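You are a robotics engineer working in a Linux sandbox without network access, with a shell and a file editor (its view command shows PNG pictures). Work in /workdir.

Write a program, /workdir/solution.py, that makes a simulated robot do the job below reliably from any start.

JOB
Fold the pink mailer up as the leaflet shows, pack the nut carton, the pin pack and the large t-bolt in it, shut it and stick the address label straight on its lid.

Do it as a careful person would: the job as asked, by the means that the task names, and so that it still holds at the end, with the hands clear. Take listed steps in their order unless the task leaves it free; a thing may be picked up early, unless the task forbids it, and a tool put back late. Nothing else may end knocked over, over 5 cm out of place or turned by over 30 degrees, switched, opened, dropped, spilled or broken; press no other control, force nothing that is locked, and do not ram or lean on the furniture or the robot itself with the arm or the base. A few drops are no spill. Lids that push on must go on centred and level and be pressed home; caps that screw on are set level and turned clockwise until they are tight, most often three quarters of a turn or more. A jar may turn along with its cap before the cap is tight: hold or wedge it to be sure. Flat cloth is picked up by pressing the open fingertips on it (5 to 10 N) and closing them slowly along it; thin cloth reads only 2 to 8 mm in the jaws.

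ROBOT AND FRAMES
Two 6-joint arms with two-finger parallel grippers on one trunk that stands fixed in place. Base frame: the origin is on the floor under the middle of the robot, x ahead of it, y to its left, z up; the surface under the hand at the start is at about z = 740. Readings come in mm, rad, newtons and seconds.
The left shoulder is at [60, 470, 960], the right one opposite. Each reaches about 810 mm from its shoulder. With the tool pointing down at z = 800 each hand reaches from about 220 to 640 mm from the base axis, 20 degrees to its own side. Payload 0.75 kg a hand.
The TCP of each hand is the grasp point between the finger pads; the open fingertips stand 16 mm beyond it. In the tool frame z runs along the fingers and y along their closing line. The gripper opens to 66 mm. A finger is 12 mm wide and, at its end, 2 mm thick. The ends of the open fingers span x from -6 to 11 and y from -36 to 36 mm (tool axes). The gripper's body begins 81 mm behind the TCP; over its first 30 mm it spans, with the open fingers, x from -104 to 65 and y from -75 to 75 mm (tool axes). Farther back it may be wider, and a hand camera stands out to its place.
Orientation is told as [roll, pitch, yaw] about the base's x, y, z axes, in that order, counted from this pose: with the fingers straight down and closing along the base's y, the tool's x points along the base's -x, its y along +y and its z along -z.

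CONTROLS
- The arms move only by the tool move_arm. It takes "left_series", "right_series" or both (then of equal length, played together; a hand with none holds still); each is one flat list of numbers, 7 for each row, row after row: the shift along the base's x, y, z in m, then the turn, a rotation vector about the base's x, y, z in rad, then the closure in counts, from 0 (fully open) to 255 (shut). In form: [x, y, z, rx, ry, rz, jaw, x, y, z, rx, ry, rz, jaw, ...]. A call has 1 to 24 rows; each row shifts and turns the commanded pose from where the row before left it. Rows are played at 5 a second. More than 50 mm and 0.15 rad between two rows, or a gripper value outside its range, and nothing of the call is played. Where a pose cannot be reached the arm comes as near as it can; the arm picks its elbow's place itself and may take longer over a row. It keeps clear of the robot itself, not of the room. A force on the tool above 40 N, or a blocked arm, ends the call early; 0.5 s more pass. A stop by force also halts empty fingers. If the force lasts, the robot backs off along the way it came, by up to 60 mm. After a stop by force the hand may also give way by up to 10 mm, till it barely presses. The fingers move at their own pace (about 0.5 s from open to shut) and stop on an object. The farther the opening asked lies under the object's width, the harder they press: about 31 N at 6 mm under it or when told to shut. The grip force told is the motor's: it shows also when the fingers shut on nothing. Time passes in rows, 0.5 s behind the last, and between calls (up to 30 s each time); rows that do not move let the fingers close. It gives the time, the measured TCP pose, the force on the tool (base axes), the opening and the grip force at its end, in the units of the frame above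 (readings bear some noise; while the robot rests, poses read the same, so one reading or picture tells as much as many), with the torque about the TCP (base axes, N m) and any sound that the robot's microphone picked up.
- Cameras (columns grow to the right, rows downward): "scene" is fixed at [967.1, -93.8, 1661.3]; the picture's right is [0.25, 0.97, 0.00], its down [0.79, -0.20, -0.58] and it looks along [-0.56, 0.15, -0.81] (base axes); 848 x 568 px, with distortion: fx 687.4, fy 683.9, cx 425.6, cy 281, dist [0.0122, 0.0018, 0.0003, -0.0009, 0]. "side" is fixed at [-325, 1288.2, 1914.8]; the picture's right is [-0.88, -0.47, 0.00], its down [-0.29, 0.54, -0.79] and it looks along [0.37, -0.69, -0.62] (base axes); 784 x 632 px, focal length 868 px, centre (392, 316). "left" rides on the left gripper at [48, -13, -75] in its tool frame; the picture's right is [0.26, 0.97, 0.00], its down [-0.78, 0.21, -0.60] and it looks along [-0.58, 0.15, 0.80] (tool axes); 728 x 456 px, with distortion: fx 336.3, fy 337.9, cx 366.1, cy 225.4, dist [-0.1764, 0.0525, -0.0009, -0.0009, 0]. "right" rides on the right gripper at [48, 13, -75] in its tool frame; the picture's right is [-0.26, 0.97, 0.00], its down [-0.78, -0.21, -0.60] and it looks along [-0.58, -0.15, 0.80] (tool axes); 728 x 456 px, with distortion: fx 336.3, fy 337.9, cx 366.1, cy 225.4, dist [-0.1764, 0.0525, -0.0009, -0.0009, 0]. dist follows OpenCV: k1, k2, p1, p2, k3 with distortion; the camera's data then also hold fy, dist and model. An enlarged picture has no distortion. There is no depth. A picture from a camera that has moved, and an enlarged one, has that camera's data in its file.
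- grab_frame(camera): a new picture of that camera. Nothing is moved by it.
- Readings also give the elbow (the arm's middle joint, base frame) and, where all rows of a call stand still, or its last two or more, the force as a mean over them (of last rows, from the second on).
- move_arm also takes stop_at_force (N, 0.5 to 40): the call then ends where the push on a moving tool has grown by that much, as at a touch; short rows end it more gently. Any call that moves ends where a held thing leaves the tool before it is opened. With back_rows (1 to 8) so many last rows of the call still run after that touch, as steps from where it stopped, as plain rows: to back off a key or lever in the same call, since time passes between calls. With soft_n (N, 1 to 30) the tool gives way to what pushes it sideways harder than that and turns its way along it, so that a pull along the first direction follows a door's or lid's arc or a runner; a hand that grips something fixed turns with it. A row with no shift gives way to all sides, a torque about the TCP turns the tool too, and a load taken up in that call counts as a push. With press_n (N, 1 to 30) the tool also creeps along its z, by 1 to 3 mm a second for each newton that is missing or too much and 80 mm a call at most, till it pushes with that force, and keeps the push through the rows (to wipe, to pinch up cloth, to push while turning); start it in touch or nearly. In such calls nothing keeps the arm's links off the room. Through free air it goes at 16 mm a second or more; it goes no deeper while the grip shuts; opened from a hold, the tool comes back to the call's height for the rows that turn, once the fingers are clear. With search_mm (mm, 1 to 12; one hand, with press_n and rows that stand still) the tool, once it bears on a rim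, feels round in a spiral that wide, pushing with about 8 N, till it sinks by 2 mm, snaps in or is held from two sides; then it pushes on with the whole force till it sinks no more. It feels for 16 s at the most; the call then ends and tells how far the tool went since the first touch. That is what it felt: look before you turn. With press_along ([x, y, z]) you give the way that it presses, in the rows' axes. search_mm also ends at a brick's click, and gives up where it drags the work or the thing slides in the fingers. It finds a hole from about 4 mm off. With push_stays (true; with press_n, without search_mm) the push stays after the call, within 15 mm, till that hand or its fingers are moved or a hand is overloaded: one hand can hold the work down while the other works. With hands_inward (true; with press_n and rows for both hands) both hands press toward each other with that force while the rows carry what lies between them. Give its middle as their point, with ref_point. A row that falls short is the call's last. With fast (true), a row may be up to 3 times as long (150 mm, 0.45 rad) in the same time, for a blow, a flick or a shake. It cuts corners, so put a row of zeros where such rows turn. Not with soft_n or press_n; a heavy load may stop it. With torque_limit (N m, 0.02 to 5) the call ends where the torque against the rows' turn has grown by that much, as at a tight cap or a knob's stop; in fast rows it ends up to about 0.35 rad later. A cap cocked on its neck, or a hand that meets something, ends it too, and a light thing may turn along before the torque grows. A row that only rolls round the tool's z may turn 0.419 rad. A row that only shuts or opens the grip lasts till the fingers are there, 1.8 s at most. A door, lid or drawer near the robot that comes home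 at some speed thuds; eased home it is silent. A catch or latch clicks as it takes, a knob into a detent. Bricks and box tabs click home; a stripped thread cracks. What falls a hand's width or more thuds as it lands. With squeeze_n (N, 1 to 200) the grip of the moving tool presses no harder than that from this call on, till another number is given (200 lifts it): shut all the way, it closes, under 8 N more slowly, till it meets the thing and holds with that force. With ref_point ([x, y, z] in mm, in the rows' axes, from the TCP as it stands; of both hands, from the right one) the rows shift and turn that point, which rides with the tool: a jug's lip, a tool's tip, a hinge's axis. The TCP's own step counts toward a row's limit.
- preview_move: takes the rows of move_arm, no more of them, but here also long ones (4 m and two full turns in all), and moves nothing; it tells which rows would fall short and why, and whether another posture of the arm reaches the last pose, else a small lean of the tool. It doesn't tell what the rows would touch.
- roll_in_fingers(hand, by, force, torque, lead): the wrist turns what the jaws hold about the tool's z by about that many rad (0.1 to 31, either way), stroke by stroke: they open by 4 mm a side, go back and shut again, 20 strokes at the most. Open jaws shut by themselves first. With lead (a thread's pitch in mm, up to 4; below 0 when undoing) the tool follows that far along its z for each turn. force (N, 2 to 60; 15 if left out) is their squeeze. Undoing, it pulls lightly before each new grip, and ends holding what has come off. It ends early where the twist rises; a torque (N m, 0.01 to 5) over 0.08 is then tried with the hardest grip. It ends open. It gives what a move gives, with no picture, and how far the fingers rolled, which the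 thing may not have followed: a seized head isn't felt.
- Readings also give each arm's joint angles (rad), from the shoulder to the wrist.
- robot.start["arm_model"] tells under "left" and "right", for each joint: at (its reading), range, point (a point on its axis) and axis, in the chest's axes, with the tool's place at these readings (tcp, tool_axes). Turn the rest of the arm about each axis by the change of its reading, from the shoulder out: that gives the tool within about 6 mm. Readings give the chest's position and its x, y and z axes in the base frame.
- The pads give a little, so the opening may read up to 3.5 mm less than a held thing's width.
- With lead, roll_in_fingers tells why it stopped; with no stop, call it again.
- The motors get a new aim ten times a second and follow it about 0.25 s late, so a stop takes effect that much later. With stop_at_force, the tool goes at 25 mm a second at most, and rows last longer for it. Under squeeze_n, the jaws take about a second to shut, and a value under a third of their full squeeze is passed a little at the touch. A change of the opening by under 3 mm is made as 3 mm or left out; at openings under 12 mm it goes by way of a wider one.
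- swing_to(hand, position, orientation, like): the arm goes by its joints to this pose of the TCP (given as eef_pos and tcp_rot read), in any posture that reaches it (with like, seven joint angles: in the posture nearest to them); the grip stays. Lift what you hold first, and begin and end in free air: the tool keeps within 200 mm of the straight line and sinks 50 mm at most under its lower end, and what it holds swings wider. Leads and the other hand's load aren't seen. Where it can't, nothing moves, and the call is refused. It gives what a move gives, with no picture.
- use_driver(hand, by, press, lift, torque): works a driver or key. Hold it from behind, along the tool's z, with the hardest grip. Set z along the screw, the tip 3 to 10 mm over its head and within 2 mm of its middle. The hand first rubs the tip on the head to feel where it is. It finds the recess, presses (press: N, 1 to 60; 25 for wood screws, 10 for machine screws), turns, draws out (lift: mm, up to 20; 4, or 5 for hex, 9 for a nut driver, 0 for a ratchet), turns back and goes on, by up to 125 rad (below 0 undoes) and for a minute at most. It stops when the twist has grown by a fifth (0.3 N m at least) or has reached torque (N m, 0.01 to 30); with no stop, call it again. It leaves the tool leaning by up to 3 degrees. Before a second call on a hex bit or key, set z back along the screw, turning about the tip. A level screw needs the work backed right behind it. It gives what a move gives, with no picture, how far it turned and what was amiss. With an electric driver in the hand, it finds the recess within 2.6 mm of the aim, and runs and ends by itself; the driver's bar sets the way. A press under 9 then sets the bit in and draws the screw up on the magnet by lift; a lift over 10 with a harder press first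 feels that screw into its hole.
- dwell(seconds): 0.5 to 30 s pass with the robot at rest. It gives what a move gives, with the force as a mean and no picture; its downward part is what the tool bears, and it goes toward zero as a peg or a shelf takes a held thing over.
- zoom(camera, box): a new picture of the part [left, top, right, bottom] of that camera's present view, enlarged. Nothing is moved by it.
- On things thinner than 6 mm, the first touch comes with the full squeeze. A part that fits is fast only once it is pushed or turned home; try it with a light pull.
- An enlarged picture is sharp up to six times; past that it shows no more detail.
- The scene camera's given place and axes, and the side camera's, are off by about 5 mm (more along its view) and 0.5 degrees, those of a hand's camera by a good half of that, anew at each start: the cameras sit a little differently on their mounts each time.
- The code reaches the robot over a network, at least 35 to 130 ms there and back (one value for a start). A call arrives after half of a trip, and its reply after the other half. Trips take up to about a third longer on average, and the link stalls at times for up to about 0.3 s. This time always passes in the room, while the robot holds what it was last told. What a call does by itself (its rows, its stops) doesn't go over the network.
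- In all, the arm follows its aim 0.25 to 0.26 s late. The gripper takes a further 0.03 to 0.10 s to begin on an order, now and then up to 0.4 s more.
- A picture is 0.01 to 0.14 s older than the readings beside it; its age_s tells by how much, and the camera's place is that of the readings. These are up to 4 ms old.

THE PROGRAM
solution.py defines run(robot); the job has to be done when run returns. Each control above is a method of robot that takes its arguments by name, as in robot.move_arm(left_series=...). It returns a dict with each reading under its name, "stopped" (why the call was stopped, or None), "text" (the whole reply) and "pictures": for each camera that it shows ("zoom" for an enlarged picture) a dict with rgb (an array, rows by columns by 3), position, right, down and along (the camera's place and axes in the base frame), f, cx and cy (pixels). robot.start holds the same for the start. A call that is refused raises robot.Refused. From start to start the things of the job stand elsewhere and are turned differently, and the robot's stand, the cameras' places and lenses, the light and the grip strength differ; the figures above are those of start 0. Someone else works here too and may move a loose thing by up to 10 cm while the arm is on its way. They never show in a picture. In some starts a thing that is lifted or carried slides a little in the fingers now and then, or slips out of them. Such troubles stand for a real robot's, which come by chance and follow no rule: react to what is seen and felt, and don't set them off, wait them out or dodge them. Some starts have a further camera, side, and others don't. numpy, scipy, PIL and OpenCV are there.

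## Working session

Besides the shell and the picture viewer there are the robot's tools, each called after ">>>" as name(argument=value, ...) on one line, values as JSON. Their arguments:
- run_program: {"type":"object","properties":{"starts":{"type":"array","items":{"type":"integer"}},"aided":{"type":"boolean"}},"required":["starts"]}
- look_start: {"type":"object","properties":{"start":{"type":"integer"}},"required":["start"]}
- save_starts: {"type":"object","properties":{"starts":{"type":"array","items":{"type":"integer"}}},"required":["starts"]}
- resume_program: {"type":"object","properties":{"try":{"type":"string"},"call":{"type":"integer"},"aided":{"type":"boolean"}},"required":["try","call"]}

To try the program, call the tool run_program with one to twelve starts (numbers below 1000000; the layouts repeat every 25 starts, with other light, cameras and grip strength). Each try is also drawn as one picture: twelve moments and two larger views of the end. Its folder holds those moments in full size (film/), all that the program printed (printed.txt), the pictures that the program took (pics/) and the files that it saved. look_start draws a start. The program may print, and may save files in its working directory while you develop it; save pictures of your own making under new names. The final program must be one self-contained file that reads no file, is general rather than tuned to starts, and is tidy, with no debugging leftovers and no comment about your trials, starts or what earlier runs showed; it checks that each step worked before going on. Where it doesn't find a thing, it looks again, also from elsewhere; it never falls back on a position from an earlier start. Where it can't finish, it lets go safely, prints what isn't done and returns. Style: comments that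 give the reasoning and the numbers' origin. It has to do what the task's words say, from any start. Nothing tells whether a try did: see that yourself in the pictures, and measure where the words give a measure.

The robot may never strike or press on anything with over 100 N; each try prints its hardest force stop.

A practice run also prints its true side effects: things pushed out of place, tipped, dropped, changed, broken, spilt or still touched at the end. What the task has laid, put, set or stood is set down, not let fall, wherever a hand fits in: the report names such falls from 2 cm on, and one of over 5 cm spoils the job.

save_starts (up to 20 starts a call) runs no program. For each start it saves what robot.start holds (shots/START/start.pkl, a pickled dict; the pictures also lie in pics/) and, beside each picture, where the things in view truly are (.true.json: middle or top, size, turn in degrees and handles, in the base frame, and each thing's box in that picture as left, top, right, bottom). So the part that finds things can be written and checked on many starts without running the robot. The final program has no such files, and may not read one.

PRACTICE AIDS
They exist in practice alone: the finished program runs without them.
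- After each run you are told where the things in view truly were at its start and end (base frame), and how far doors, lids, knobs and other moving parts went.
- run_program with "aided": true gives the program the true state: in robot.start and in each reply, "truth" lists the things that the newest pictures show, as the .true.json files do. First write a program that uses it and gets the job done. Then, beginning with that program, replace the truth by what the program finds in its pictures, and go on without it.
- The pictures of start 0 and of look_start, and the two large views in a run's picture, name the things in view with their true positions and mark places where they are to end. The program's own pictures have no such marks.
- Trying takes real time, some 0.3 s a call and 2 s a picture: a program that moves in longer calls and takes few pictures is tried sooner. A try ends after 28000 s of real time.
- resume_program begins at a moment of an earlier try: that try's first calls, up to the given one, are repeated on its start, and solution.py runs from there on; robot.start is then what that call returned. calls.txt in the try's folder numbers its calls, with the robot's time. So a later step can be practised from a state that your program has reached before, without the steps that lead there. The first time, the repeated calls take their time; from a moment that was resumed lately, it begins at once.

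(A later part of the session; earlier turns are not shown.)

>>> run_program(starts=[99,81,75,77,79,80,83,85], aided=false)

```text
start 99: the program ran to its end; ended at 2514 s after 1260 calls; force stops 3, the hardest at 42 N; side effects: none; picture: runs/070_start99/film.png
truly, at the start (base frame, mm): pink mailer middle [325.0, -203.0, 741.0], turned -117.0 degrees; nut carton middle [419.0, 157.0, 760.0], turned 174.0 degrees; pink mailer inside top [328.0, -205.0, 742.0], turned -117.0 degrees; pin pack middle [489.0, 153.0, 761.0], turned 174.0 degrees; large t-bolt middle [350.0, 164.0, 760.0], turned 174.0 degrees; address label middle [399.0, -450.0, 815.0], turned -125.0 degrees; sample board middle [419.0, 157.0, 749.0], turned 174.0 degrees; pink mailer left inner wall middle [404.0, -44.0, 741.0], turned to 0.0 degrees (shut 90.0, open 0.0); pink mailer left wall top middle [390.0, -72.0, 741.0], turned to 0.0 degrees (shut 90.0, open 0.0); pink mailer left front ear middle [300.0, -71.0, 741.0], turned to -0.0 degrees (shut 90.0, open 0.0); pink mailer left outer wall middle [376.0, -100.0, 741.0], turned to -0.0 degrees (shut 90.0, open 0.0); pink mailer back wall middle [399.0, -240.0, 741.0], turned to -0.0 degrees (shut 90.0, open 0.0); pink mailer right back ear middle [349.0, -335.0, 741.0], turned to 0.0 degrees (shut 90.0, open 0.0); pink mailer front wall middle [251.0, -166.0, 741.0], turned to 0.0 degrees (shut 90.0, open 0.0); pink mailer left back ear middle [445.0, -143.0, 741.0], turned to 0.0 degrees (shut 90.0, open 0.0); pink mailer right outer wall middle [273.0, -306.0, 741.0], turned to -0.0 degrees (shut 90.0, open 0.0)
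truly, at the end (base frame, mm): pink mailer middle [392.0, -16.0, 741.0], turned -100.0 degrees; nut carton middle [395.0, -20.0, 750.0], turned 80.0 degrees; pink mailer inside top [396.0, -17.0, 742.0], turned -100.0 degrees; pin pack middle [387.0, -57.0, 751.0], turned 88.0 degrees; large t-bolt middle [404.0, 20.0, 750.0], turned 80.0 degrees; address label middle [394.0, -38.0, 798.0], turned -100.0 degrees; pink mailer right wall top middle [377.0, -98.0, 799.0], turned to 87.9 degrees (shut 90.0, open 0.0); pink mailer left wall top middle [407.0, 66.0, 799.0], turned to 89.1 degrees (shut 90.0, open 0.0); sample board middle [398.0, 157.0, 749.0], turned 165.0 degrees; pink mailer left front ear middle [378.0, 72.0, 769.0], turned to 89.5 degrees (shut 90.0, open 0.0); pink mailer right outer wall middle [376.0, -101.0, 770.0], turned to 89.6 degrees (shut 90.0, open 0.0); pink mailer right inner wall middle [377.0, -96.0, 771.0], turned to 92.2 degrees (shut 90.0, open 0.0); pink mailer right lid wing middle [378.0, -89.0, 775.0], turned to 97.8 degrees (shut 90.0, open 0.0); pink mailer left outer wall middle [408.0, 69.0, 770.0], turned to 89.6 degrees (shut 90.0, open 0.0); pink mailer right back ear middle [406.0, -104.0, 768.0], turned to 89.5 degrees (shut 90.0, open 0.0); pink mailer right front ear middle [347.0, -93.0, 769.0], turned to 89.5 degrees (shut 90.0, open 0.0)
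truly, parts that move: pink mailer left inner wall turns from 90 (shut) to 0 (open) degrees: 0 at the start, 0 to 105.1 on the way, 91.2 at the end; pink mailer left wall top turns from 90 (shut) to 0 (open) degrees: 0 at the start, -0.8 to 103.4 on the way, 89.1 at the end; pink mailer left front ear turns from 90 (shut) to 0 (open) degrees: -0 at the start, -23.6 to 172 on the way, 89.5 at the end; pink mailer left outer wall turns from 90 (shut) to 0 (open) degrees: -0 at the start, -0.1 to 90.4 on the way, 89.6 at the end; pink mailer back wall turns from 90 (shut) to 0 (open) degrees: -0 at the start, -0.3 to 91.3 on the way, 90.8 at the end; pink mailer right back ear turns from 90 (shut) to 0 (open) degrees: 0 at the start, -0.1 to 172 on the way, 89.5 at the end; pink mailer front wall turns from 90 (shut) to 0 (open) degrees: 0 at the start, 0 to 147.7 on the way, 89.4 at the end; pink mailer left back ear turns from 90 (shut) to 0 (open) degrees: 0 at the start, -0.1 to 172 on the way, 89.5 at the end
[171] lift the right inner: a move was stopped: stopped in row 3 (right hand): the force on the tool passed its limit at 42 N (the readings are from after the stop); the commanded pose is now the measured one
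[190] lift the right inner: a move was stopped: stopped in row 3 (right hand): the force on the tool passed its limit at 40 N (the readings are from after the stop); the commanded pose is now the measured one
[208] lift the right inner: a move was stopped: stopped in row 4 (right hand): the force on the tool passed its limit at 40 N (the readings are from after the stop); the commanded pose is now the measured one
end: call 1260 t 2514 cpu 161 retries [('lift the right inner', 6), ('lift the front', 8), ('lift the left back ear', 3), ('fold the left back ear', 5), ('lift the right back ear', 2), ('fold the left wing', 2)] last press the label down

start 81: the program ran to its end; ended at 1466 s after 709 calls; force stops 0; side effects: none; picture: runs/070_start81/film.png
truly, at the start (base frame, mm): pink mailer middle [299.0, -116.0, 741.0], turned -93.0 degrees; nut carton middle [310.0, 271.0, 760.0], turned 4.0 degrees; pink mailer inside top [303.0, -117.0, 742.0], turned -93.0 degrees; pin pack middle [241.0, 262.0, 761.0], turned 4.0 degrees; large t-bolt middle [380.0, 276.0, 760.0], turned 4.0 degrees; address label middle [338.0, -461.0, 815.0], turned -51.0 degrees; sample board middle [310.0, 271.0, 749.0], turned 4.0 degrees; pink mailer left inner wall middle [309.0, 60.0, 741.0], turned to 0.0 degrees (shut 90.0, open 0.0); pink mailer left wall top middle [308.0, 30.0, 741.0], turned to 0.0 degrees (shut 90.0, open 0.0); pink mailer back wall middle [381.0, -121.0, 741.0], turned to -0.0 degrees (shut 90.0, open 0.0); pink mailer right outer wall middle [292.0, -231.0, 741.0], turned to -0.0 degrees (shut 90.0, open 0.0); pink mailer right back ear middle [373.0, -228.0, 741.0], turned to 0.0 degrees (shut 90.0, open 0.0); pink mailer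 left back ear middle [386.0, -15.0, 741.0], turned to 0.0 degrees (shut 90.0, open 0.0); pink mailer front wall middle [217.0, -111.0, 741.0], turned to 0.0 degrees (shut 90.0, open 0.0); pink mailer left outer wall middle [306.0, -2.0, 741.0], turned to -0.0 degrees (shut 90.0, open 0.0); pink mailer right wall top middle [290.0, -262.0, 741.0], turned to 0.0 degrees (shut 90.0, open 0.0)
truly, at the end (base frame, mm): pink mailer middle [352.0, -5.0, 741.0], turned -93.0 degrees; nut carton middle [363.0, -4.0, 750.0], turned -92.0 degrees; pink mailer inside top [356.0, -5.0, 742.0], turned -93.0 degrees; pin pack middle [366.0, -48.0, 751.0], turned -92.0 degrees; large t-bolt middle [357.0, 41.0, 750.0], turned -92.0 degrees; address label middle [352.0, -29.0, 798.0], turned -93.0 degrees; pink mailer left wall top middle [356.0, 79.0, 799.0], turned to 90.0 degrees (shut 90.0, open 0.0); pink mailer right wall top middle [349.0, -88.0, 799.0], turned to 86.2 degrees (shut 90.0, open 0.0); sample board middle [307.0, 271.0, 749.0], turned 4.0 degrees; pink mailer left outer wall middle [356.0, 81.0, 770.0], turned to 89.6 degrees (shut 90.0, open 0.0); pink mailer left front ear middle [326.0, 80.0, 769.0], turned to 89.5 degrees (shut 90.0, open 0.0); pink mailer left inner wall middle [356.0, 77.0, 770.0], turned to 90.2 degrees (shut 90.0, open 0.0); pink mailer left lid wing middle [356.0, 70.0, 775.0], turned to 98.3 degrees (shut 90.0, open 0.0); pink mailer right outer wall middle [348.0, -91.0, 770.0], turned to 89.6 degrees (shut 90.0, open 0.0); pink mailer right front ear middle [318.0, -87.0, 769.0], turned to 89.5 degrees (shut 90.0, open 0.0); pink mailer right inner wall middle [349.0, -86.0, 771.0], turned to 94.0 degrees (shut 90.0, open 0.0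)
truly, parts that move: pink mailer left inner wall turns from 90 (shut) to 0 (open) degrees: 0 at the start, -0.1 to 102.1 on the way, 90.2 at the end; pink mailer left wall top turns from 90 (shut) to 0 (open) degrees: 0 at the start, 0 to 99.2 on the way, 90 at the end; pink mailer back wall turns from 90 (shut) to 0 (open) degrees: -0 at the start, -0.1 to 91.3 on the way, 90.8 at the end; pink mailer right outer wall turns from 90 (shut) to 0 (open) degrees: -0 at the start, -0.1 to 90.5 on the way, 89.6 at the end; pink mailer right back ear turns from 90 (shut) to 0 (open) degrees: 0 at the start, -0.1 to 172 on the way, 89.5 at the end; pink mailer left back ear turns from 90 (shut) to 0 (open) degrees: 0 at the start, 0 to 172 on the way, 89.5 at the end; pink mailer front wall turns from 90 (shut) to 0 (open) degrees: 0 at the start, 0 to 149.1 on the way, 89.4 at the end; pink mailer left outer wall turns from 90 (shut) to 0 (open) degrees: -0 at the start, -0.1 to 90.3 on the way, 89.6 at the end
end: call 709 t 1466 cpu 98 retries [('lift the right back ear', 2)] last press the label down

start 75: the program ran to its end; ended at 1537 s after 711 calls; force stops 0; side effects: none; picture: runs/070_start75/film.png
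truly, at the start (base frame, mm): pink mailer middle [361.0, 2.0, 741.0], turned -93.0 degrees; nut carton middle [427.0, 401.0, 760.0], turned 60.0 degrees; pink mailer inside top [365.0, 2.0, 742.0], turned -93.0 degrees; pin pack middle [395.0, 338.0, 761.0], turned 60.0 degrees; large t-bolt middle [462.0, 461.0, 760.0], turned 60.0 degrees; address label middle [299.0, -318.0, 815.0], turned -76.0 degrees; pink mailer front wall middle [279.0, 7.0, 741.0], turned to 0.0 degrees (shut 90.0, open 0.0); pink mailer right front ear middle [275.0, -100.0, 741.0], turned to -0.0 degrees (shut 90.0, open 0.0); pink mailer left front ear middle [286.0, 113.0, 741.0], turned to -0.0 degrees (shut 90.0, open 0.0); pink mailer right outer wall middle [355.0, -112.0, 741.0], turned to -0.0 degrees (shut 90.0, open 0.0); pink mailer left outer wall middle [367.0, 117.0, 741.0], turned to -0.0 degrees (shut 90.0, open 0.0); pink mailer back wall middle [444.0, -2.0, 741.0], turned to -0.0 degrees (shut 90.0, open 0.0); pink mailer right wall top middle [353.0, -144.0, 741.0], turned to 0.0 degrees (shut 90.0, open 0.0); pink mailer left wall top middle [369.0, 149.0, 741.0], turned to 0.0 degrees (shut 90.0, open 0.0); pink mailer right back ear middle [436.0, -108.0, 741.0], turned to 0.0 degrees (shut 90.0, open 0.0); pink mailer right inner wall middle [352.0, -174.0, 741.0], turned to 0.0 degrees (shut 90.0, open 0.0)
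truly, at the end (base frame, mm): pink mailer middle [388.0, 2.0, 741.0], turned -86.0 degrees; nut carton middle [396.0, 1.0, 750.0], turned -86.0 degrees; pin pack middle [400.0, -40.0, 751.0], turned -86.0 degrees; large t-bolt middle [387.0, 44.0, 750.0], turned -83.0 degrees; address label middle [387.0, -19.0, 798.0], turned -85.0 degrees; label feeder middle [341.0, -308.0, 777.0], turned -76.0 degrees; pink mailer left wall top middle [381.0, 86.0, 799.0], turned to 89.1 degrees (shut 90.0, open 0.0); pink mailer right wall top middle [394.0, -81.0, 799.0], turned to 90.5 degrees (shut 90.0, open 0.0); pink mailer right front ear middle [363.0, -84.0, 769.0], turned to 89.5 degrees (shut 90.0, open 0.0); pink mailer left outer wall middle [381.0, 88.0, 770.0], turned to 89.6 degrees (shut 90.0, open 0.0); pink mailer right outer wall middle [394.0, -84.0, 770.0], turned to 89.6 degrees (shut 90.0, open 0.0); pink mailer left front ear middle [351.0, 83.0, 769.0], turned to 89.5 degrees (shut 90.0, open 0.0); pink mailer left inner wall middle [382.0, 83.0, 770.0], turned to 91.2 degrees (shut 90.0, open 0.0); pink mailer right inner wall middle [393.0, -79.0, 770.0], turned to 89.7 degrees (shut 90.0, open 0.0); pink mailer left lid wing middle [382.0, 76.0, 775.0], turned to 99.5 degrees (shut 90.0, open 0.0); pink mailer right lid wing middle [393.0, -72.0, 775.0], turned to 99.5 degrees (shut 90.0, open 0.0)
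truly, parts that move: pink mailer front wall turns from 90 (shut) to 0 (open) degrees: 0 at the start, 0 to 149.8 on the way, 89.4 at the end; pink mailer right front ear turns from 90 (shut) to 0 (open) degrees: -0 at the start, -27.7 to 172 on the way, 89.5 at the end; pink mailer left front ear turns from 90 (shut) to 0 (open) degrees: -0 at the start, -27.7 to 172 on the way, 89.5 at the end; pink mailer right outer wall turns from 90 (shut) to 0 (open) degrees: -0 at the start, -0.1 to 90.5 on the way, 89.6 at the end; pink mailer left outer wall turns from 90 (shut) to 0 (open) degrees: -0 at the start, -0.4 to 90.2 on the way, 89.6 at the end; pink mailer back wall turns from 90 (shut) to 0 (open) degrees: -0 at the start, -0.5 to 91.3 on the way, 90.8 at the end; pink mailer right wall top turns from 90 (shut) to 0 (open) degrees: 0 at the start, 0 to 102.9 on the way, 90.5 at the end; pink mailer left wall top turns from 90 (shut) to 0 (open) degrees: 0 at the start, -4.2 to 100.8 on the way, 89.1 at the end
end: call 711 t 1537 cpu 127 retries [('lift the front', 2)] last press the label down

start 77: the program ran to its end; ended at 1623 s after 779 calls; force stops 0; side effects: none; picture: runs/070_start77/film.png
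truly, at the start (base frame, mm): pink mailer middle [322.0, -67.0, 741.0], turned -96.0 degrees; nut carton middle [432.0, 294.0, 760.0], turned -106.0 degrees; pink mailer inside top [326.0, -68.0, 742.0], turned -96.0 degrees; pin pack middle [447.0, 362.0, 761.0], turned -106.0 degrees; large t-bolt middle [414.0, 226.0, 760.0], turned -106.0 degrees; address label middle [340.0, -422.0, 815.0], turned -71.0 degrees; pink mailer right outer wall middle [311.0, -182.0, 741.0], turned to -0.0 degrees (shut 90.0, open 0.0); pink mailer right back ear middle [392.0, -181.0, 741.0], turned to 0.0 degrees (shut 90.0, open 0.0); pink mailer back wall middle [404.0, -75.0, 741.0], turned to -0.0 degrees (shut 90.0, open 0.0); pink mailer right wall top middle [307.0, -213.0, 741.0], turned to 0.0 degrees (shut 90.0, open 0.0); pink mailer right front ear middle [231.0, -166.0, 741.0], turned to -0.0 degrees (shut 90.0, open 0.0); pink mailer front wall middle [240.0, -59.0, 741.0], turned to 0.0 degrees (shut 90.0, open 0.0); pink mailer right inner wall middle [304.0, -244.0, 741.0], turned to 0.0 degrees (shut 90.0, open 0.0); pink mailer right lid wing middle [477.0, -182.0, 741.0], turned to 0.0 degrees (shut 90.0, open 0.0); pink mailer lid middle [485.0, -83.0, 741.0], turned to -0.0 degrees (shut 90.0, open 0.0); pink mailer left outer wall middle [333.0, 47.0, 741.0], turned to -0.0 degrees (shut 90.0, open 0.0)
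truly, at the end (base frame, mm): pink mailer middle [385.0, -28.0, 741.0], turned -98.0 degrees; nut carton middle [393.0, -28.0, 750.0], turned 84.0 degrees; pink mailer inside top [389.0, -28.0, 742.0], turned -98.0 degrees; pin pack middle [395.0, -73.0, 751.0], turned 82.0 degrees; large t-bolt middle [397.0, 12.0, 750.0], turned 81.0 degrees; address label middle [386.0, -52.0, 798.0], turned -98.0 degrees; pink mailer left wall top middle [397.0, 55.0, 799.0], turned to 90.4 degrees (shut 90.0, open 0.0); label feeder middle [380.0, -408.0, 777.0], turned -71.0 degrees; pink mailer right wall top middle [373.0, -111.0, 799.0], turned to 90.3 degrees (shut 90.0, open 0.0); pink mailer left front ear middle [367.0, 59.0, 769.0], turned to 89.5 degrees (shut 90.0, open 0.0); pink mailer left outer wall middle [397.0, 57.0, 770.0], turned to 89.6 degrees (shut 90.0, open 0.0); pink mailer left lid wing middle [395.0, 46.0, 775.0], turned to 98.8 degrees (shut 90.0, open 0.0); pink mailer left inner wall middle [396.0, 53.0, 770.0], turned to 89.9 degrees (shut 90.0, open 0.0); sample board middle [432.0, 293.0, 749.0], turned -106.0 degrees; pink mailer right outer wall middle [372.0, -113.0, 770.0], turned to 89.6 degrees (shut 90.0, open 0.0); pink mailer right inner wall middle [373.0, -108.0, 770.0], turned to 89.9 degrees (shut 90.0, open 0.0)
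truly, parts that move: pink mailer right outer wall turns from 90 (shut) to 0 (open) degrees: -0 at the start, -0.1 to 90.4 on the way, 89.6 at the end; pink mailer right back ear turns from 90 (shut) to 0 (open) degrees: 0 at the start, -0.1 to 172 on the way, 89.5 at the end; pink mailer back wall turns from 90 (shut) to 0 (open) degrees: -0 at the start, -0.5 to 91.3 on the way, 90.8 at the end; pink mailer right wall top turns from 90 (shut) to 0 (open) degrees: 0 at the start, -0.1 to 103.3 on the way, 90.3 at the end; pink mailer right front ear turns from 90 (shut) to 0 (open) degrees: -0 at the start, -27.7 to 172 on the way, 89.5 at the end; pink mailer front wall turns from 90 (shut) to 0 (open) degrees: 0 at the start, 0 to 149.9 on the way, 89.4 at the end; pink mailer right inner wall turns from 90 (shut) to 0 (open) degrees: 0 at the start, 0 to 108.8 on the way, 89.9 at the end; pink mailer right lid wing turns from 90 (shut) to 0 (open) degrees: 0 at the start, 0 to 172 on the way, 99 at the end
end: call 779 t 1623 cpu 112 retries [] last press the label down

start 79: the program ran to its end; ended at 1222 s after 582 calls; force stops 1, the hardest at 40 N; side effects: none; picture: runs/070_start79/film.png
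truly, at the start (base frame, mm): pink mailer middle [317.0, -29.0, 741.0], turned -112.0 degrees; nut carton middle [356.0, 415.0, 760.0], turned 89.0 degrees; pink mailer inside top [321.0, -31.0, 742.0], turned -112.0 degrees; pin pack middle [359.0, 345.0, 761.0], turned 89.0 degrees; large t-bolt middle [357.0, 485.0, 760.0], turned 89.0 degrees; address label middle [339.0, -353.0, 815.0], turned -98.0 degrees; pink mailer front wall middle [241.0, 2.0, 741.0], turned to 0.0 degrees (shut 90.0, open 0.0); pink mailer left front ear middle [282.0, 100.0, 741.0], turned to -0.0 degrees (shut 90.0, open 0.0); pink mailer left outer wall middle [360.0, 77.0, 741.0], turned to -0.0 degrees (shut 90.0, open 0.0); pink mailer right front ear middle [202.0, -98.0, 741.0], turned to -0.0 degrees (shut 90.0, open 0.0); pink mailer back wall middle [393.0, -60.0, 741.0], turned to -0.0 degrees (shut 90.0, open 0.0); pink mailer right outer wall middle [274.0, -136.0, 741.0], turned to -0.0 degrees (shut 90.0, open 0.0); pink mailer left wall top middle [372.0, 106.0, 741.0], turned to 0.0 degrees (shut 90.0, open 0.0); pink mailer left back ear middle [432.0, 39.0, 741.0], turned to 0.0 degrees (shut 90.0, open 0.0); pink mailer right wall top middle [262.0, -165.0, 741.0], turned to 0.0 degrees (shut 90.0, open 0.0); pink mailer right back ear middle [351.0, -159.0, 741.0], turned to 0.0 degrees (shut 90.0, open 0.0)
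truly, at the end (base frame, mm): pink mailer middle [268.0, -201.0, 741.0], turned -109.0 degrees; nut carton middle [298.0, -144.0, 751.0], turned -109.0 degrees; pink mailer inside top [271.0, -203.0, 742.0], turned -109.0 degrees; pin pack middle [287.0, -199.0, 751.0], turned -156.0 degrees; large t-bolt middle [399.0, 43.0, 748.0], turned -88.0 degrees; address label middle [339.0, -353.0, 815.0], turned -98.0 degrees; pink mailer right lid wing middle [253.0, -301.0, 840.0], turned to -8.9 degrees (shut 90.0, open 0.0); pink mailer left lid wing middle [316.0, -113.0, 837.0], turned to -0.8 degrees (shut 90.0, open 0.0); label feeder middle [381.0, -359.0, 777.0], turned -98.0 degrees; pink mailer right wall top middle [240.0, -281.0, 799.0], turned to 88.3 degrees (shut 90.0, open 0.0); pink mailer left wall top middle [295.0, -122.0, 799.0], turned to 97.0 degrees (shut 90.0, open 0.0); pink mailer right back ear middle [269.0, -290.0, 769.0], turned to 89.5 degrees (shut 90.0, open 0.0); pink mailer right outer wall middle [240.0, -283.0, 770.0], turned to 89.5 degrees (shut 90.0, open 0.0); pink mailer right inner wall middle [241.0, -278.0, 771.0], turned to 91.4 degrees (shut 90.0, open 0.0); pink mailer left front ear middle [266.0, -113.0, 769.0], turned to 89.5 degrees (shut 90.0, open 0.0); pink mailer tuck flap middle [232.0, -189.0, 892.0], turned to -1.2 degrees (shut 90.0, open 0.0)
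truly, parts that move: pink mailer front wall turns from 90 (shut) to 0 (open) degrees: 0 at the start, 0 to 149.2 on the way, 89.2 at the end; pink mailer left front ear turns from 90 (shut) to 0 (open) degrees: -0 at the start, -27.7 to 172 on the way, 89.5 at the end; pink mailer left outer wall turns from 90 (shut) to 0 (open) degrees: -0 at the start, -0.4 to 90.3 on the way, 89.6 at the end; pink mailer right front ear turns from 90 (shut) to 0 (open) degrees: -0 at the start, -27.7 to 172 on the way, 89.5 at the end; pink mailer back wall turns from 90 (shut) to 0 (open) degrees: -0 at the start, -0.5 to 91.2 on the way, 89.3 at the end; pink mailer right outer wall turns from 90 (shut) to 0 (open) degrees: -0 at the start, -0.1 to 90.4 on the way, 89.5 at the end; pink mailer left wall top turns from 90 (shut) to 0 (open) degrees: 0 at the start, -4.1 to 99.5 on the way, 97 at the end; pink mailer left back ear turns from 90 (shut) to 0 (open) degrees: 0 at the start, -0.1 to 172 on the way, 89.5 at the end
[325] fold the left front ear: a move was stopped: stopped in row 3 (left hand): the force on the tool passed its limit at 40 N (the readings are from after the stop); the commanded pose is now the measured one
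[582] Giving up: the mailer does not look as it should. Not done: fold the flap, fold the left wing, fold the right wing, lower the lid, shut the lid, stick the label on, press the label down
end: call 582 t 1222 cpu 88 retries [('fold the left front ear', 2)] last pack the large t-bolt

start 80: the program ran to its end; ended at 1704 s after 704 calls; force stops 0; side effects: none; picture: runs/070_start80/film.png
truly, at the start (base frame, mm): pink mailer middle [291.0, -154.0, 741.0], turned -88.0 degrees; nut carton middle [361.0, 239.0, 760.0], turned -180.0 degrees; pink mailer inside top [295.0, -153.0, 742.0], turned -88.0 degrees; pin pack middle [431.0, 243.0, 761.0], turned -180.0 degrees; large t-bolt middle [291.0, 238.0, 760.0], turned -180.0 degrees; address label middle [335.0, -541.0, 815.0], turned -82.0 degrees; sample board middle [361.0, 239.0, 749.0], turned -180.0 degrees; pink mailer left inner wall middle [283.0, 23.0, 741.0], turned to 0.0 degrees (shut 90.0, open 0.0); pink mailer left wall top middle [285.0, -8.0, 741.0], turned to 0.0 degrees (shut 90.0, open 0.0); pink mailer left outer wall middle [286.0, -39.0, 741.0], turned to -0.0 degrees (shut 90.0, open 0.0); pink mailer left back ear middle [367.0, -43.0, 741.0], turned to 0.0 degrees (shut 90.0, open 0.0); pink mailer front wall middle [209.0, -157.0, 741.0], turned to 0.0 degrees (shut 90.0, open 0.0); pink mailer left front ear middle [206.0, -50.0, 741.0], turned to -0.0 degrees (shut 90.0, open 0.0); pink mailer back wall middle [374.0, -150.0, 741.0], turned to -0.0 degrees (shut 90.0, open 0.0); pink mailer left lid wing middle [452.0, -47.0, 741.0], turned to 0.0 degrees (shut 90.0, open 0.0); pink mailer right outer wall middle [296.0, -269.0, 741.0], turned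 to -0.0 degrees (shut 90.0, open 0.0)
truly, at the end (base frame, mm): pink mailer middle [403.0, -44.0, 741.0], turned -99.0 degrees; nut carton middle [411.0, -45.0, 750.0], turned 79.0 degrees; pink mailer inside top [407.0, -45.0, 742.0], turned -99.0 degrees; pin pack middle [412.0, -89.0, 751.0], turned 80.0 degrees; large t-bolt middle [292.0, 238.0, 760.0], turned -180.0 degrees; address label middle [335.0, -541.0, 815.0], turned -82.0 degrees; pink mailer right lid wing middle [442.0, -151.0, 853.0], turned to 0.2 degrees (shut 90.0, open 0.0); pink mailer left lid wing middle [473.0, 45.0, 853.0], turned to 0.5 degrees (shut 90.0, open 0.0); sample board middle [363.0, 238.0, 749.0], turned -180.0 degrees; pink mailer right wall top middle [390.0, -127.0, 799.0], turned to 89.7 degrees (shut 90.0, open 0.0); pink mailer left wall top middle [417.0, 38.0, 799.0], turned to 89.3 degrees (shut 90.0, open 0.0); pink mailer left front ear middle [386.0, 43.0, 769.0], turned to 89.5 degrees (shut 90.0, open 0.0); pink mailer tuck flap middle [459.0, -53.0, 930.0], turned to 0.0 degrees (shut 90.0, open 0.0); pink mailer right outer wall middle [389.0, -129.0, 770.0], turned to 89.6 degrees (shut 90.0, open 0.0); pink mailer right inner wall middle [390.0, -125.0, 771.0], turned to 90.7 degrees (shut 90.0, open 0.0); pink mailer right front ear middle [360.0, -122.0, 769.0], turned to 89.5 degrees (shut 90.0, open 0.0)
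truly, parts that move: pink mailer left inner wall turns from 90 (shut) to 0 (open) degrees: 0 at the start, 0 to 106 on the way, 91.1 at the end; pink mailer left wall top turns from 90 (shut) to 0 (open) degrees: 0 at the start, 0 to 103.1 on the way, 89.3 at the end; pink mailer left outer wall turns from 90 (shut) to 0 (open) degrees: -0 at the start, -0.1 to 90.5 on the way, 89.6 at the end; pink mailer left back ear turns from 90 (shut) to 0 (open) degrees: 0 at the start, -0.1 to 172 on the way, 89.5 at the end; pink mailer front wall turns from 90 (shut) to 0 (open) degrees: 0 at the start, 0 to 148 on the way, 89.2 at the end; pink mailer left front ear turns from 90 (shut) to 0 (open) degrees: -0 at the start, -24.3 to 172 on the way, 89.5 at the end; pink mailer back wall turns from 90 (shut) to 0 (open) degrees: -0 at the start, -0 to 89.5 on the way, 89.2 at the end; pink mailer left lid wing turns from 90 (shut) to 0 (open) degrees: 0 at the start, 0 to 0.5 on the way, 0.5 at the end
[570] pack the pin pack: the pin pack is not in the box
[679] pack the large t-bolt: the hands cannot get at the large t-bolt
[682] pack the large t-bolt: there is no room for the hands
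[684] pack the large t-bolt: there is no room for the hands
[686] pack the large t-bolt: there is no room for the hands
[688] pack the large t-bolt: there is no room for the hands
[690] pack the large t-bolt: there is no room for the hands
[692] pack the large t-bolt: there is no room for the hands
[694] pack the large t-bolt: there is no room for the hands
[696] pack the large t-bolt: there is no room for the hands
[698] pack the large t-bolt: there is no room for the hands
[700] pack the large t-bolt: there is no room for the hands
[702] pack the large t-bolt: there is no room for the hands
[704] Giving up: could not pack the large t-bolt. Not done: pack the large t-bolt, fold the flap, fold the left wing, fold the right wing, lower the lid, shut the lid, stick the label on, press the label down
end: call 704 t 1427 cpu 394 retries [('lift the right back ear', 2), ('pack the pin pack', 2), ('pack the large t-bolt', 13)] last pack the large t-bolt

start 83: the program ran to its end; ended at 1548 s after 727 calls; force stops 0; side effects: none; picture: runs/070_start83/film.png
truly, at the start (base frame, mm): pink mailer middle [359.0, -187.0, 741.0], turned -68.0 degrees; nut carton middle [444.0, 263.0, 760.0], turned 30.0 degrees; pink mailer inside top [363.0, -185.0, 742.0], turned -68.0 degrees; pin pack middle [385.0, 225.0, 761.0], turned 30.0 degrees; large t-bolt middle [505.0, 298.0, 760.0], turned 30.0 degrees; address label middle [446.0, -447.0, 815.0], turned -65.0 degrees; sample board middle [444.0, 263.0, 749.0], turned 30.0 degrees; pink mailer left inner wall middle [294.0, -22.0, 741.0], turned to 0.0 degrees (shut 90.0, open 0.0); pink mailer front wall middle [283.0, -217.0, 741.0], turned to 0.0 degrees (shut 90.0, open 0.0); pink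 mailer left wall top middle [305.0, -51.0, 741.0], turned to 0.0 degrees (shut 90.0, open 0.0); pink mailer left outer wall middle [317.0, -80.0, 741.0], turned to -0.0 degrees (shut 90.0, open 0.0); pink mailer left front ear middle [244.0, -117.0, 741.0], turned to -0.0 degrees (shut 90.0, open 0.0); pink mailer left back ear middle [395.0, -58.0, 741.0], turned to 0.0 degrees (shut 90.0, open 0.0); pink mailer back wall middle [436.0, -156.0, 741.0], turned to -0.0 degrees (shut 90.0, open 0.0); pink mailer right front ear middle [323.0, -316.0, 741.0], turned to -0.0 degrees (shut 90.0, open 0.0); pink mailer left lid wing middle [476.0, -34.0, 741.0], turned to 0.0 degrees (shut 90.0, open 0.0)
truly, at the end (base frame, mm): pink mailer middle [391.0, 0.0, 741.0], turned -94.0 degrees; nut carton middle [400.0, 0.0, 750.0], turned -97.0 degrees; pink mailer inside top [395.0, -1.0, 742.0], turned -94.0 degrees; pin pack middle [399.0, -44.0, 751.0], turned -103.0 degrees; large t-bolt middle [400.0, 41.0, 750.0], turned -96.0 degrees; address label middle [388.0, -26.0, 798.0], turned -94.0 degrees; pink mailer left wall top middle [397.0, 83.0, 799.0], turned to 89.2 degrees (shut 90.0, open 0.0); pink mailer right wall top middle [384.0, -84.0, 799.0], turned to 89.2 degrees (shut 90.0, open 0.0); sample board middle [443.0, 263.0, 749.0], turned 30.0 degrees; pink mailer left front ear middle [367.0, 86.0, 769.0], turned to 89.5 degrees (shut 90.0, open 0.0); pink mailer left outer wall middle [397.0, 86.0, 770.0], turned to 89.6 degrees (shut 90.0, open 0.0); pink mailer right outer wall middle [384.0, -86.0, 770.0], turned to 89.6 degrees (shut 90.0, open 0.0); pink mailer left inner wall middle [397.0, 81.0, 770.0], turned to 91.1 degrees (shut 90.0, open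 0.0); pink mailer left lid wing middle [396.0, 74.0, 775.0], turned to 99.1 degrees (shut 90.0, open 0.0); pink mailer right front ear middle [354.0, -81.0, 769.0], turned to 89.5 degrees (shut 90.0, open 0.0); pink mailer right inner wall middle [384.0, -81.0, 770.0], turned to 91.0 degrees (shut 90.0, open 0.0)
truly, parts that move: pink mailer left inner wall turns from 90 (shut) to 0 (open) degrees: 0 at the start, 0 to 103.1 on the way, 91.1 at the end; pink mailer front wall turns from 90 (shut) to 0 (open) degrees: 0 at the start, 0 to 148.9 on the way, 89.4 at the end; pink mailer left wall top turns from 90 (shut) to 0 (open) degrees: 0 at the start, 0 to 103.2 on the way, 89.2 at the end; pink mailer left outer wall turns from 90 (shut) to 0 (open) degrees: -0 at the start, -0.1 to 90.4 on the way, 89.6 at the end; pink mailer left front ear turns from 90 (shut) to 0 (open) degrees: -0 at the start, -27 to 172 on the way, 89.5 at the end; pink mailer left back ear turns from 90 (shut) to 0 (open) degrees: 0 at the start, 0 to 172 on the way, 89.5 at the end; pink mailer back wall turns from 90 (shut) to 0 (open) degrees: -0 at the start, -0 to 91.3 on the way, 90.8 at the end; pink mailer right front ear turns from 90 (shut) to 0 (open) degrees: -0 at the start, -27 to 172 on the way, 89.5 at the end
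end: call 727 t 1548 cpu 108 retries [] last press the label down

start 85: the program ran to its end; ended at 1486 s after 710 calls; force stops 0; side effects: none; picture: runs/070_start85/film.png
truly, at the start (base frame, mm): pink mailer middle [319.0, -91.0, 741.0], turned -93.0 degrees; nut carton middle [342.0, 288.0, 760.0], turned -36.0 degrees; pink mailer inside top [323.0, -91.0, 742.0], turned -93.0 degrees; pin pack middle [284.0, 326.0, 761.0], turned -36.0 degrees; large t-bolt middle [399.0, 246.0, 760.0], turned -36.0 degrees; address label middle [307.0, -372.0, 815.0], turned -115.0 degrees; pink mailer back wall middle [401.0, -95.0, 741.0], turned to -0.0 degrees (shut 90.0, open 0.0); pink mailer left inner wall middle [328.0, 86.0, 741.0], turned to 0.0 degrees (shut 90.0, open 0.0); pink mailer left outer wall middle [325.0, 24.0, 741.0], turned to -0.0 degrees (shut 90.0, open 0.0); pink mailer front wall middle [237.0, -86.0, 741.0], turned to 0.0 degrees (shut 90.0, open 0.0); pink mailer left wall top middle [326.0, 55.0, 741.0], turned to 0.0 degrees (shut 90.0, open 0.0); pink mailer left back ear middle [405.0, 12.0, 741.0], turned to 0.0 degrees (shut 90.0, open 0.0); pink mailer right outer wall middle [313.0, -205.0, 741.0], turned to -0.0 degrees (shut 90.0, open 0.0); pink mailer right back ear middle [394.0, -202.0, 741.0], turned to 0.0 degrees (shut 90.0, open 0.0); pink mailer left front ear middle [244.0, 20.0, 741.0], turned to -0.0 degrees (shut 90.0, open 0.0); pink mailer lid middle [482.0, -99.0, 741.0], turned to -0.0 degrees (shut 90.0, open 0.0)
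truly, at the end (base frame, mm): pink mailer middle [364.0, -49.0, 741.0], turned -101.0 degrees; nut carton middle [371.0, -53.0, 750.0], turned 77.0 degrees; pink mailer inside top [368.0, -50.0, 742.0], turned -101.0 degrees; pin pack middle [367.0, -96.0, 751.0], turned 79.0 degrees; large t-bolt middle [373.0, -13.0, 750.0], turned 78.0 degrees; address label middle [358.0, -72.0, 798.0], turned -101.0 degrees; label feeder middle [346.0, -391.0, 777.0], turned -115.0 degrees; pink mailer right wall top middle [347.0, -132.0, 799.0], turned to 89.5 degrees (shut 90.0, open 0.0); pink mailer left wall top middle [380.0, 33.0, 799.0], turned to 89.8 degrees (shut 90.0, open 0.0); pink mailer right outer wall middle [347.0, -134.0, 770.0], turned to 89.6 degrees (shut 90.0, open 0.0); sample board middle [345.0, 286.0, 749.0], turned -36.0 degrees; pink mailer right inner wall middle [348.0, -129.0, 770.0], turned to 90.7 degrees (shut 90.0, open 0.0); pink mailer right lid wing middle [349.0, -122.0, 775.0], turned to 99.2 degrees (shut 90.0, open 0.0); pink mailer right back ear middle [377.0, -137.0, 768.0], turned to 89.5 degrees (shut 90.0, open 0.0); pink mailer right front ear middle [318.0, -126.0, 769.0], turned to 89.5 degrees (shut 90.0, open 0.0); pink mailer left front ear middle [350.0, 38.0, 769.0], turned to 89.5 degrees (shut 90.0, open 0.0)
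truly, parts that move: pink mailer back wall turns from 90 (shut) to 0 (open) degrees: -0 at the start, -0.3 to 91.3 on the way, 90.8 at the end; pink mailer left inner wall turns from 90 (shut) to 0 (open) degrees: 0 at the start, -0.1 to 105.8 on the way, 90.5 at the end; pink mailer left outer wall turns from 90 (shut) to 0 (open) degrees: -0 at the start, -0.1 to 90.3 on the way, 89.6 at the end; pink mailer front wall turns from 90 (shut) to 0 (open) degrees: 0 at the start, 0 to 147.9 on the way, 89.4 at the end; pink mailer left wall top turns from 90 (shut) to 0 (open) degrees: 0 at the start, -0.1 to 101.1 on the way, 89.8 at the end; pink mailer left back ear turns from 90 (shut) to 0 (open) degrees: 0 at the start, -0.1 to 172 on the way, 89.5 at the end; pink mailer right outer wall turns from 90 (shut) to 0 (open) degrees: -0 at the start, -0.1 to 90.4 on the way, 89.6 at the end; pink mailer right back ear turns from 90 (shut) to 0 (open) degrees: 0 at the start, -0.1 to 172 on the way, 89.5 at the end
end: call 710 t 1486 cpu 91 retries [] last press the label down
```

```bash
cd /workdir; sed -n '/== form the box/,$p' runs/070_start79/log.txt | cut -c1-200; ls runs/070_start79 runs/070_start79/film
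```

```text
 376 == form the box 1
     plan back r ([-1.57, 44.0, -1.0], 1.5) ([-10.0, 110.0, 0.15, 0.0, 3.14], 0.1)
 394  798s seen (408.9 -2.2 3.2) back=85 lid=2 sh [0.95, 0.95]
     plan left wall l ([0.1, -1.0], 0.2)
 407  836s seen (410.1 -3.6 4.1) lo=0 li=23 back=87 lid=0 sh [0.95, 0.95]
     plan left wall l ([-0.0, -1.0], 0.2)
 420  877s seen (410.1 -3.5 4.0) lo=50 li=21 back=89 lid=-2 sh [0.9, 0.95]
     plan front l ([60.0, 0.2, 3.14], 0.1)
     plan left wall l ([-0.0, -1.0], 1.3)
   ! call 437 heard: click, click
 450  948s seen (409.3 -1.3 3.7) back=85 lid=-2 sh [0.94, 0.94]
     plan right wall r ([-0.1, -1.0], 0.0)
 462  982s seen (409.3 0.0 3.7) ro=3 ri=19 back=86 lid=-2 sh [0.96, 0.94]
     plan right wall r ([-0.1, -1.0], 0.1)
 475 1018s seen (411.9 2.1 4.3) ro=36 ri=22 back=86 lid=-1 sh [0.94, 0.94]
     plan right wall r ([-0.2, 1.0], 2.4)
   ! call 486 heard: click, click
 499 1070s seen (408.3 -0.6 4.3) lid=-1 sh [0.91, 0.96]
  PLACE [408.  -1.] 4 edge 170.0 cpu 82
 499 == pack the nut carton 1
        share nut carton 0.90 
 501 located nut carton [360.8 416.9 752. ] -1 None
     plan nut carton l ([-0.3, 1.0, 0.0, 3.14, 0.12], 0.8)
        share nut carton 0.78 
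 503 located nut carton [359.7 415.6 752. ] -1 None
      shift [-1.1 -1.4  0. ]
        share nut carton 0.76 
 520 located nut carton [420.   -0.8 741.6] 185 None
 523 1118s seen (408.4 0.7 4.3)  sh [0.9, 0.97]
 523 == pack the pin pack 1
        share pin pack 0.83 
 525 located pin pack [364.7 347.2 752. ] 0 None
     plan pin pack l ([-0.3, 1.0, 0.0, 3.14, 0.24], 1.5)
        share pin pack 0.82 
 527 located pin pack [363.3 345.7 752. ] -1 None
      shift [-1.5 -1.4  0. ]
        share pin pack 0.28 
 545 located pin pack [421.5 -46.1 741.6] 183 None
 548 1168s seen (406.0 0.9 3.2)  sh [0.91, 0.94]
 548 == pack the large t-bolt 1
        share large t-bolt 0.60 
 550 located large t-bolt [360.8 486.2 752. ] -1 None
     plan large t-bolt l ([-0.15, 1.0, 0.0, 3.14, -0.12], 0.6)
        share large t-bolt 0.50 
 552 located large t-bolt [359.3 485.4 752. ] 0 None
      shift [-1.4 -0.8  0. ]
        share large t-bolt 0.99 
 568 located large t-bolt [402.4  66.4 741.6] 192 None
>> Giving up: the mailer does not look as it should. Not done: fold the flap, fold the left wing, fold the right wing, lower the lid, shut the lid, stick the label on, press the label down
runs/070_start79:
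calls.txt
film
film.png
log.txt
pics
printed.txt
s_0324_trouble_scene.jpg
s_0325_trouble_side.jpg
solution.py
states.pkl
table.png
truth.pkl
view_0120.pkl
view_0141.pkl
view_0185.pkl
view_0203.pkl
view_0571.pkl
view_0575.pkl
view_0577.pkl
view_0579.pkl
view_0582.pkl

runs/070_start79/film:
00_0s.png
01_33s.png
02_74s.png
03_141s.png
04_199s.png
05_288s.png
06_404s.png
07_571s.png
08_746s.png
09_924s.png
10_1079s.png
11_1222s.png
```

View /workdir/runs/070_start79/film.png

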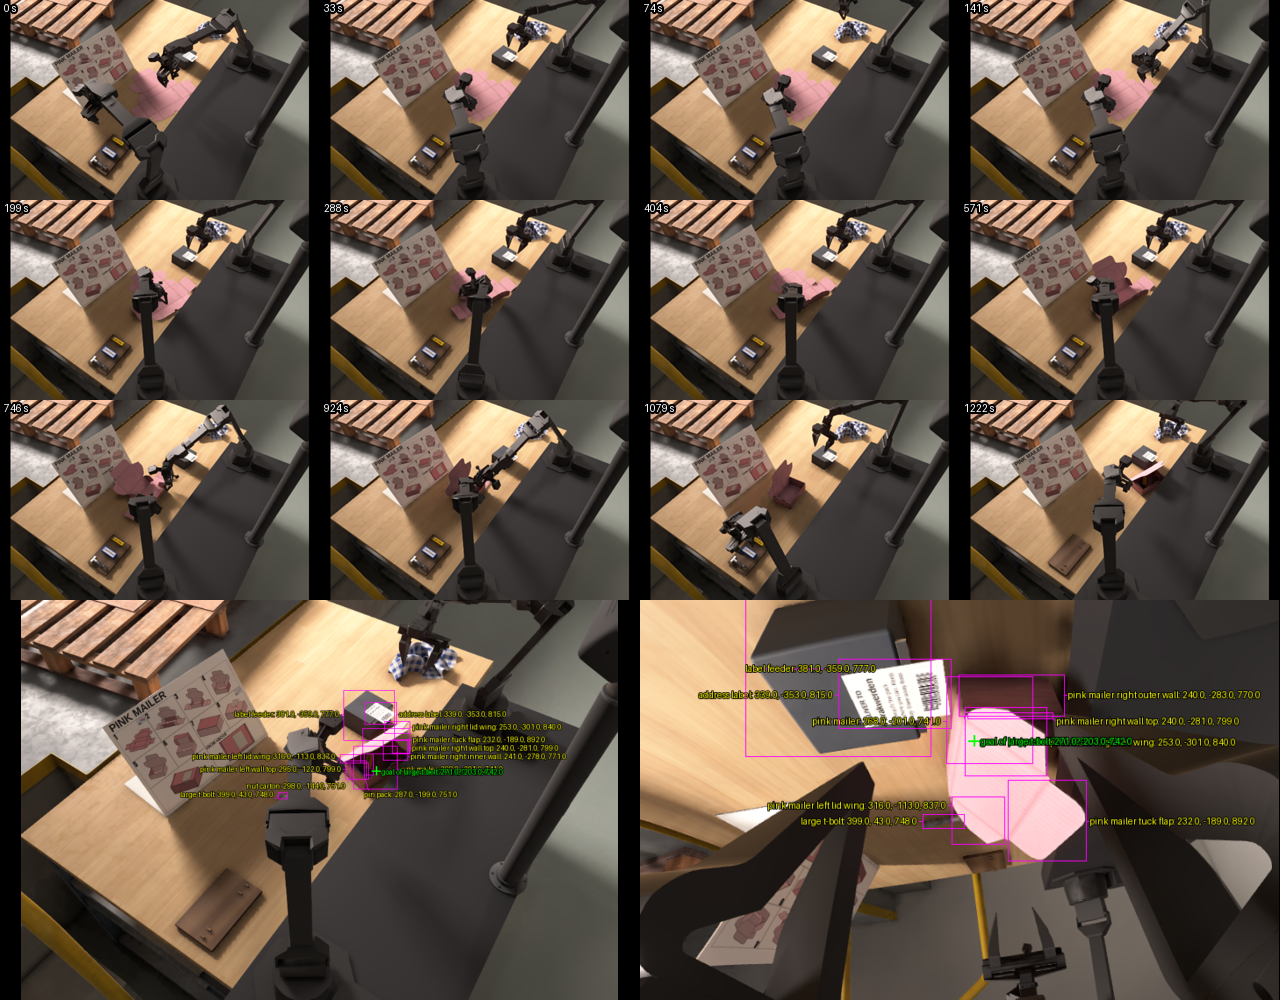

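```bash
cd /workdir; sed -n '548,572p' runs/070_start79/calls.txt | cut -c1-60 | tr '\n' ';'; echo; ls runs/070_start79/pics | tail -30 | tr '\n' ' '; echo; sed -n '/== form the box/,$p' runs/070_start80/log.txt | cut -c1-160 | tail -75 | head -62
```

```text
548 1168.5 s zoom;549 1172.9 s move_arm;550 1172.9 s zoom;551 1176.1 s move_arm;552 1176.1 s grab_frame;553 1177.1 s move_arm;554 1178.1 s move_arm;555 1179.1 s move_arm;556 1182.9 s move_arm;557 1184.4 s move_arm;558 1189.8 s move_arm;559 1194.8 s move_arm;560 1195.7 s move_arm;561 1196.7 s move_arm;562 1198.4 s move_arm;563 1199.4 s move_arm;564 1200.5 s move_arm;565 1202.1 s move_arm;566 1203.9 s move_arm;567 1209.2 s move_arm;568 1209.3 s zoom;569 1212.6 s move_arm;570 1212.6 s zoom;571 1212.7 s zoom;572 1215.5 s move_arm;
603_zoom.json 603_zoom.png 604_zoom.json 604_zoom.png 606_zoom.json 606_zoom.png 608_left.json 608_left.png 625_zoom.json 625_zoom.png 627_zoom.json 627_zoom.png 628_zoom.json 628_zoom.png 631_zoom.json 631_zoom.png 632_zoom.json 632_zoom.png 633_zoom.json 633_zoom.png 634_zoom.json 634_zoom.png 635_zoom.json 635_zoom.png 636_zoom.json 636_zoom.png 638_zoom.json 638_zoom.png 639_zoom.json 639_zoom.png 
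        share large t-bolt 0.37 
        share large t-bolt 0.00 
        share large t-bolt 0.40 
        share large t-bolt 0.37 
        share large t-bolt 0.16 
        share large t-bolt 0.40 
        share large t-bolt 0.98 
 635 located large t-bolt [ 422.6 -543.4  740. ] 268 None
        share board 0.91 
 638 located board [360.3 238.5 740. ] 90 None
        share large t-bolt 1.00 
        share large t-bolt -0.39 
        share large t-bolt 0.00 
      NOT in box large t-bolt
        share large t-bolt 0.43 
        share large t-bolt 0.37 
        share large t-bolt 0.00 
        share large t-bolt 0.41 
        share large t-bolt 0.37 
        share large t-bolt 0.15 
        share large t-bolt 0.07 
        share large t-bolt 1.00 
        share large t-bolt 0.99 
        share large t-bolt 0.53 
        share large t-bolt 0.40 
        share large t-bolt 1.00 
        share large t-bolt 1.00 
 679 located large t-bolt [ 374.  -510.2  740. ] 248 None
>> pack the large t-bolt: the hands cannot get at the large t-bolt
 682 1427s seen (398.3 -47.3 -9.3)  sh [0.94, 0.95]
  PLACE [398. -47.] -9 edge 130.0 cpu 132
  PLACE [398. -47.] -9 edge 130.0 cpu 143
>> pack the large t-bolt: there is no room for the hands
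 684 1427s seen (398.2 -47.1 -9.5)  sh [0.94, 0.96]
  PLACE [398. -47.] -10 edge 130.0 cpu 155
  PLACE [398. -47.] -10 edge 130.0 cpu 167
>> pack the large t-bolt: there is no room for the hands
 686 1427s seen (398.0 -47.2 -9.4)  sh [0.94, 0.96]
  PLACE [398. -47.] -9 edge 130.0 cpu 179
  PLACE [398. -47.] -9 edge 130.0 cpu 191
>> pack the large t-bolt: there is no room for the hands
 688 1427s seen (398.0 -47.2 -9.4)  sh [0.94, 0.95]
  PLACE [398. -47.] -9 edge 130.0 cpu 203
  PLACE [398. -47.] -9 edge 130.0 cpu 216
>> pack the large t-bolt: there is no room for the hands
 690 1427s seen (397.9 -47.6 -9.5)  sh [0.93, 0.96]
  PLACE [398. -48.] -10 edge 130.0 cpu 228
  PLACE [398. -48.] -10 edge 130.0 cpu 241
>> pack the large t-bolt: there is no room for the hands
 692 1427s seen (398.1 -47.7 -9.3)  sh [0.95, 0.94]
  PLACE [398. -48.] -9 edge 130.0 cpu 254
  PLACE [398. -48.] -9 edge 130.0 cpu 267
>> pack the large t-bolt: there is no room for the hands
 694 1427s seen (397.6 -47.5 -9.5)  sh [0.94, 0.95]
  PLACE [398. -47.] -9 edge 130.0 cpu 280
  PLACE [398. -47.] -9 edge 130.0 cpu 292
>> pack the large t-bolt: there is no room for the hands
 696 1427s seen (398.0 -47.5 -9.4)  sh [0.94, 0.94]
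  PLACE [398. -48.] -9 edge 130.0 cpu 305
  PLACE [398. -48.] -9 edge 130.0 cpu 318
>> pack the large t-bolt: there is no room for the hands
 698 1427s seen (397.7 -47.5 -9.5)  sh [0.94, 0.95]
```

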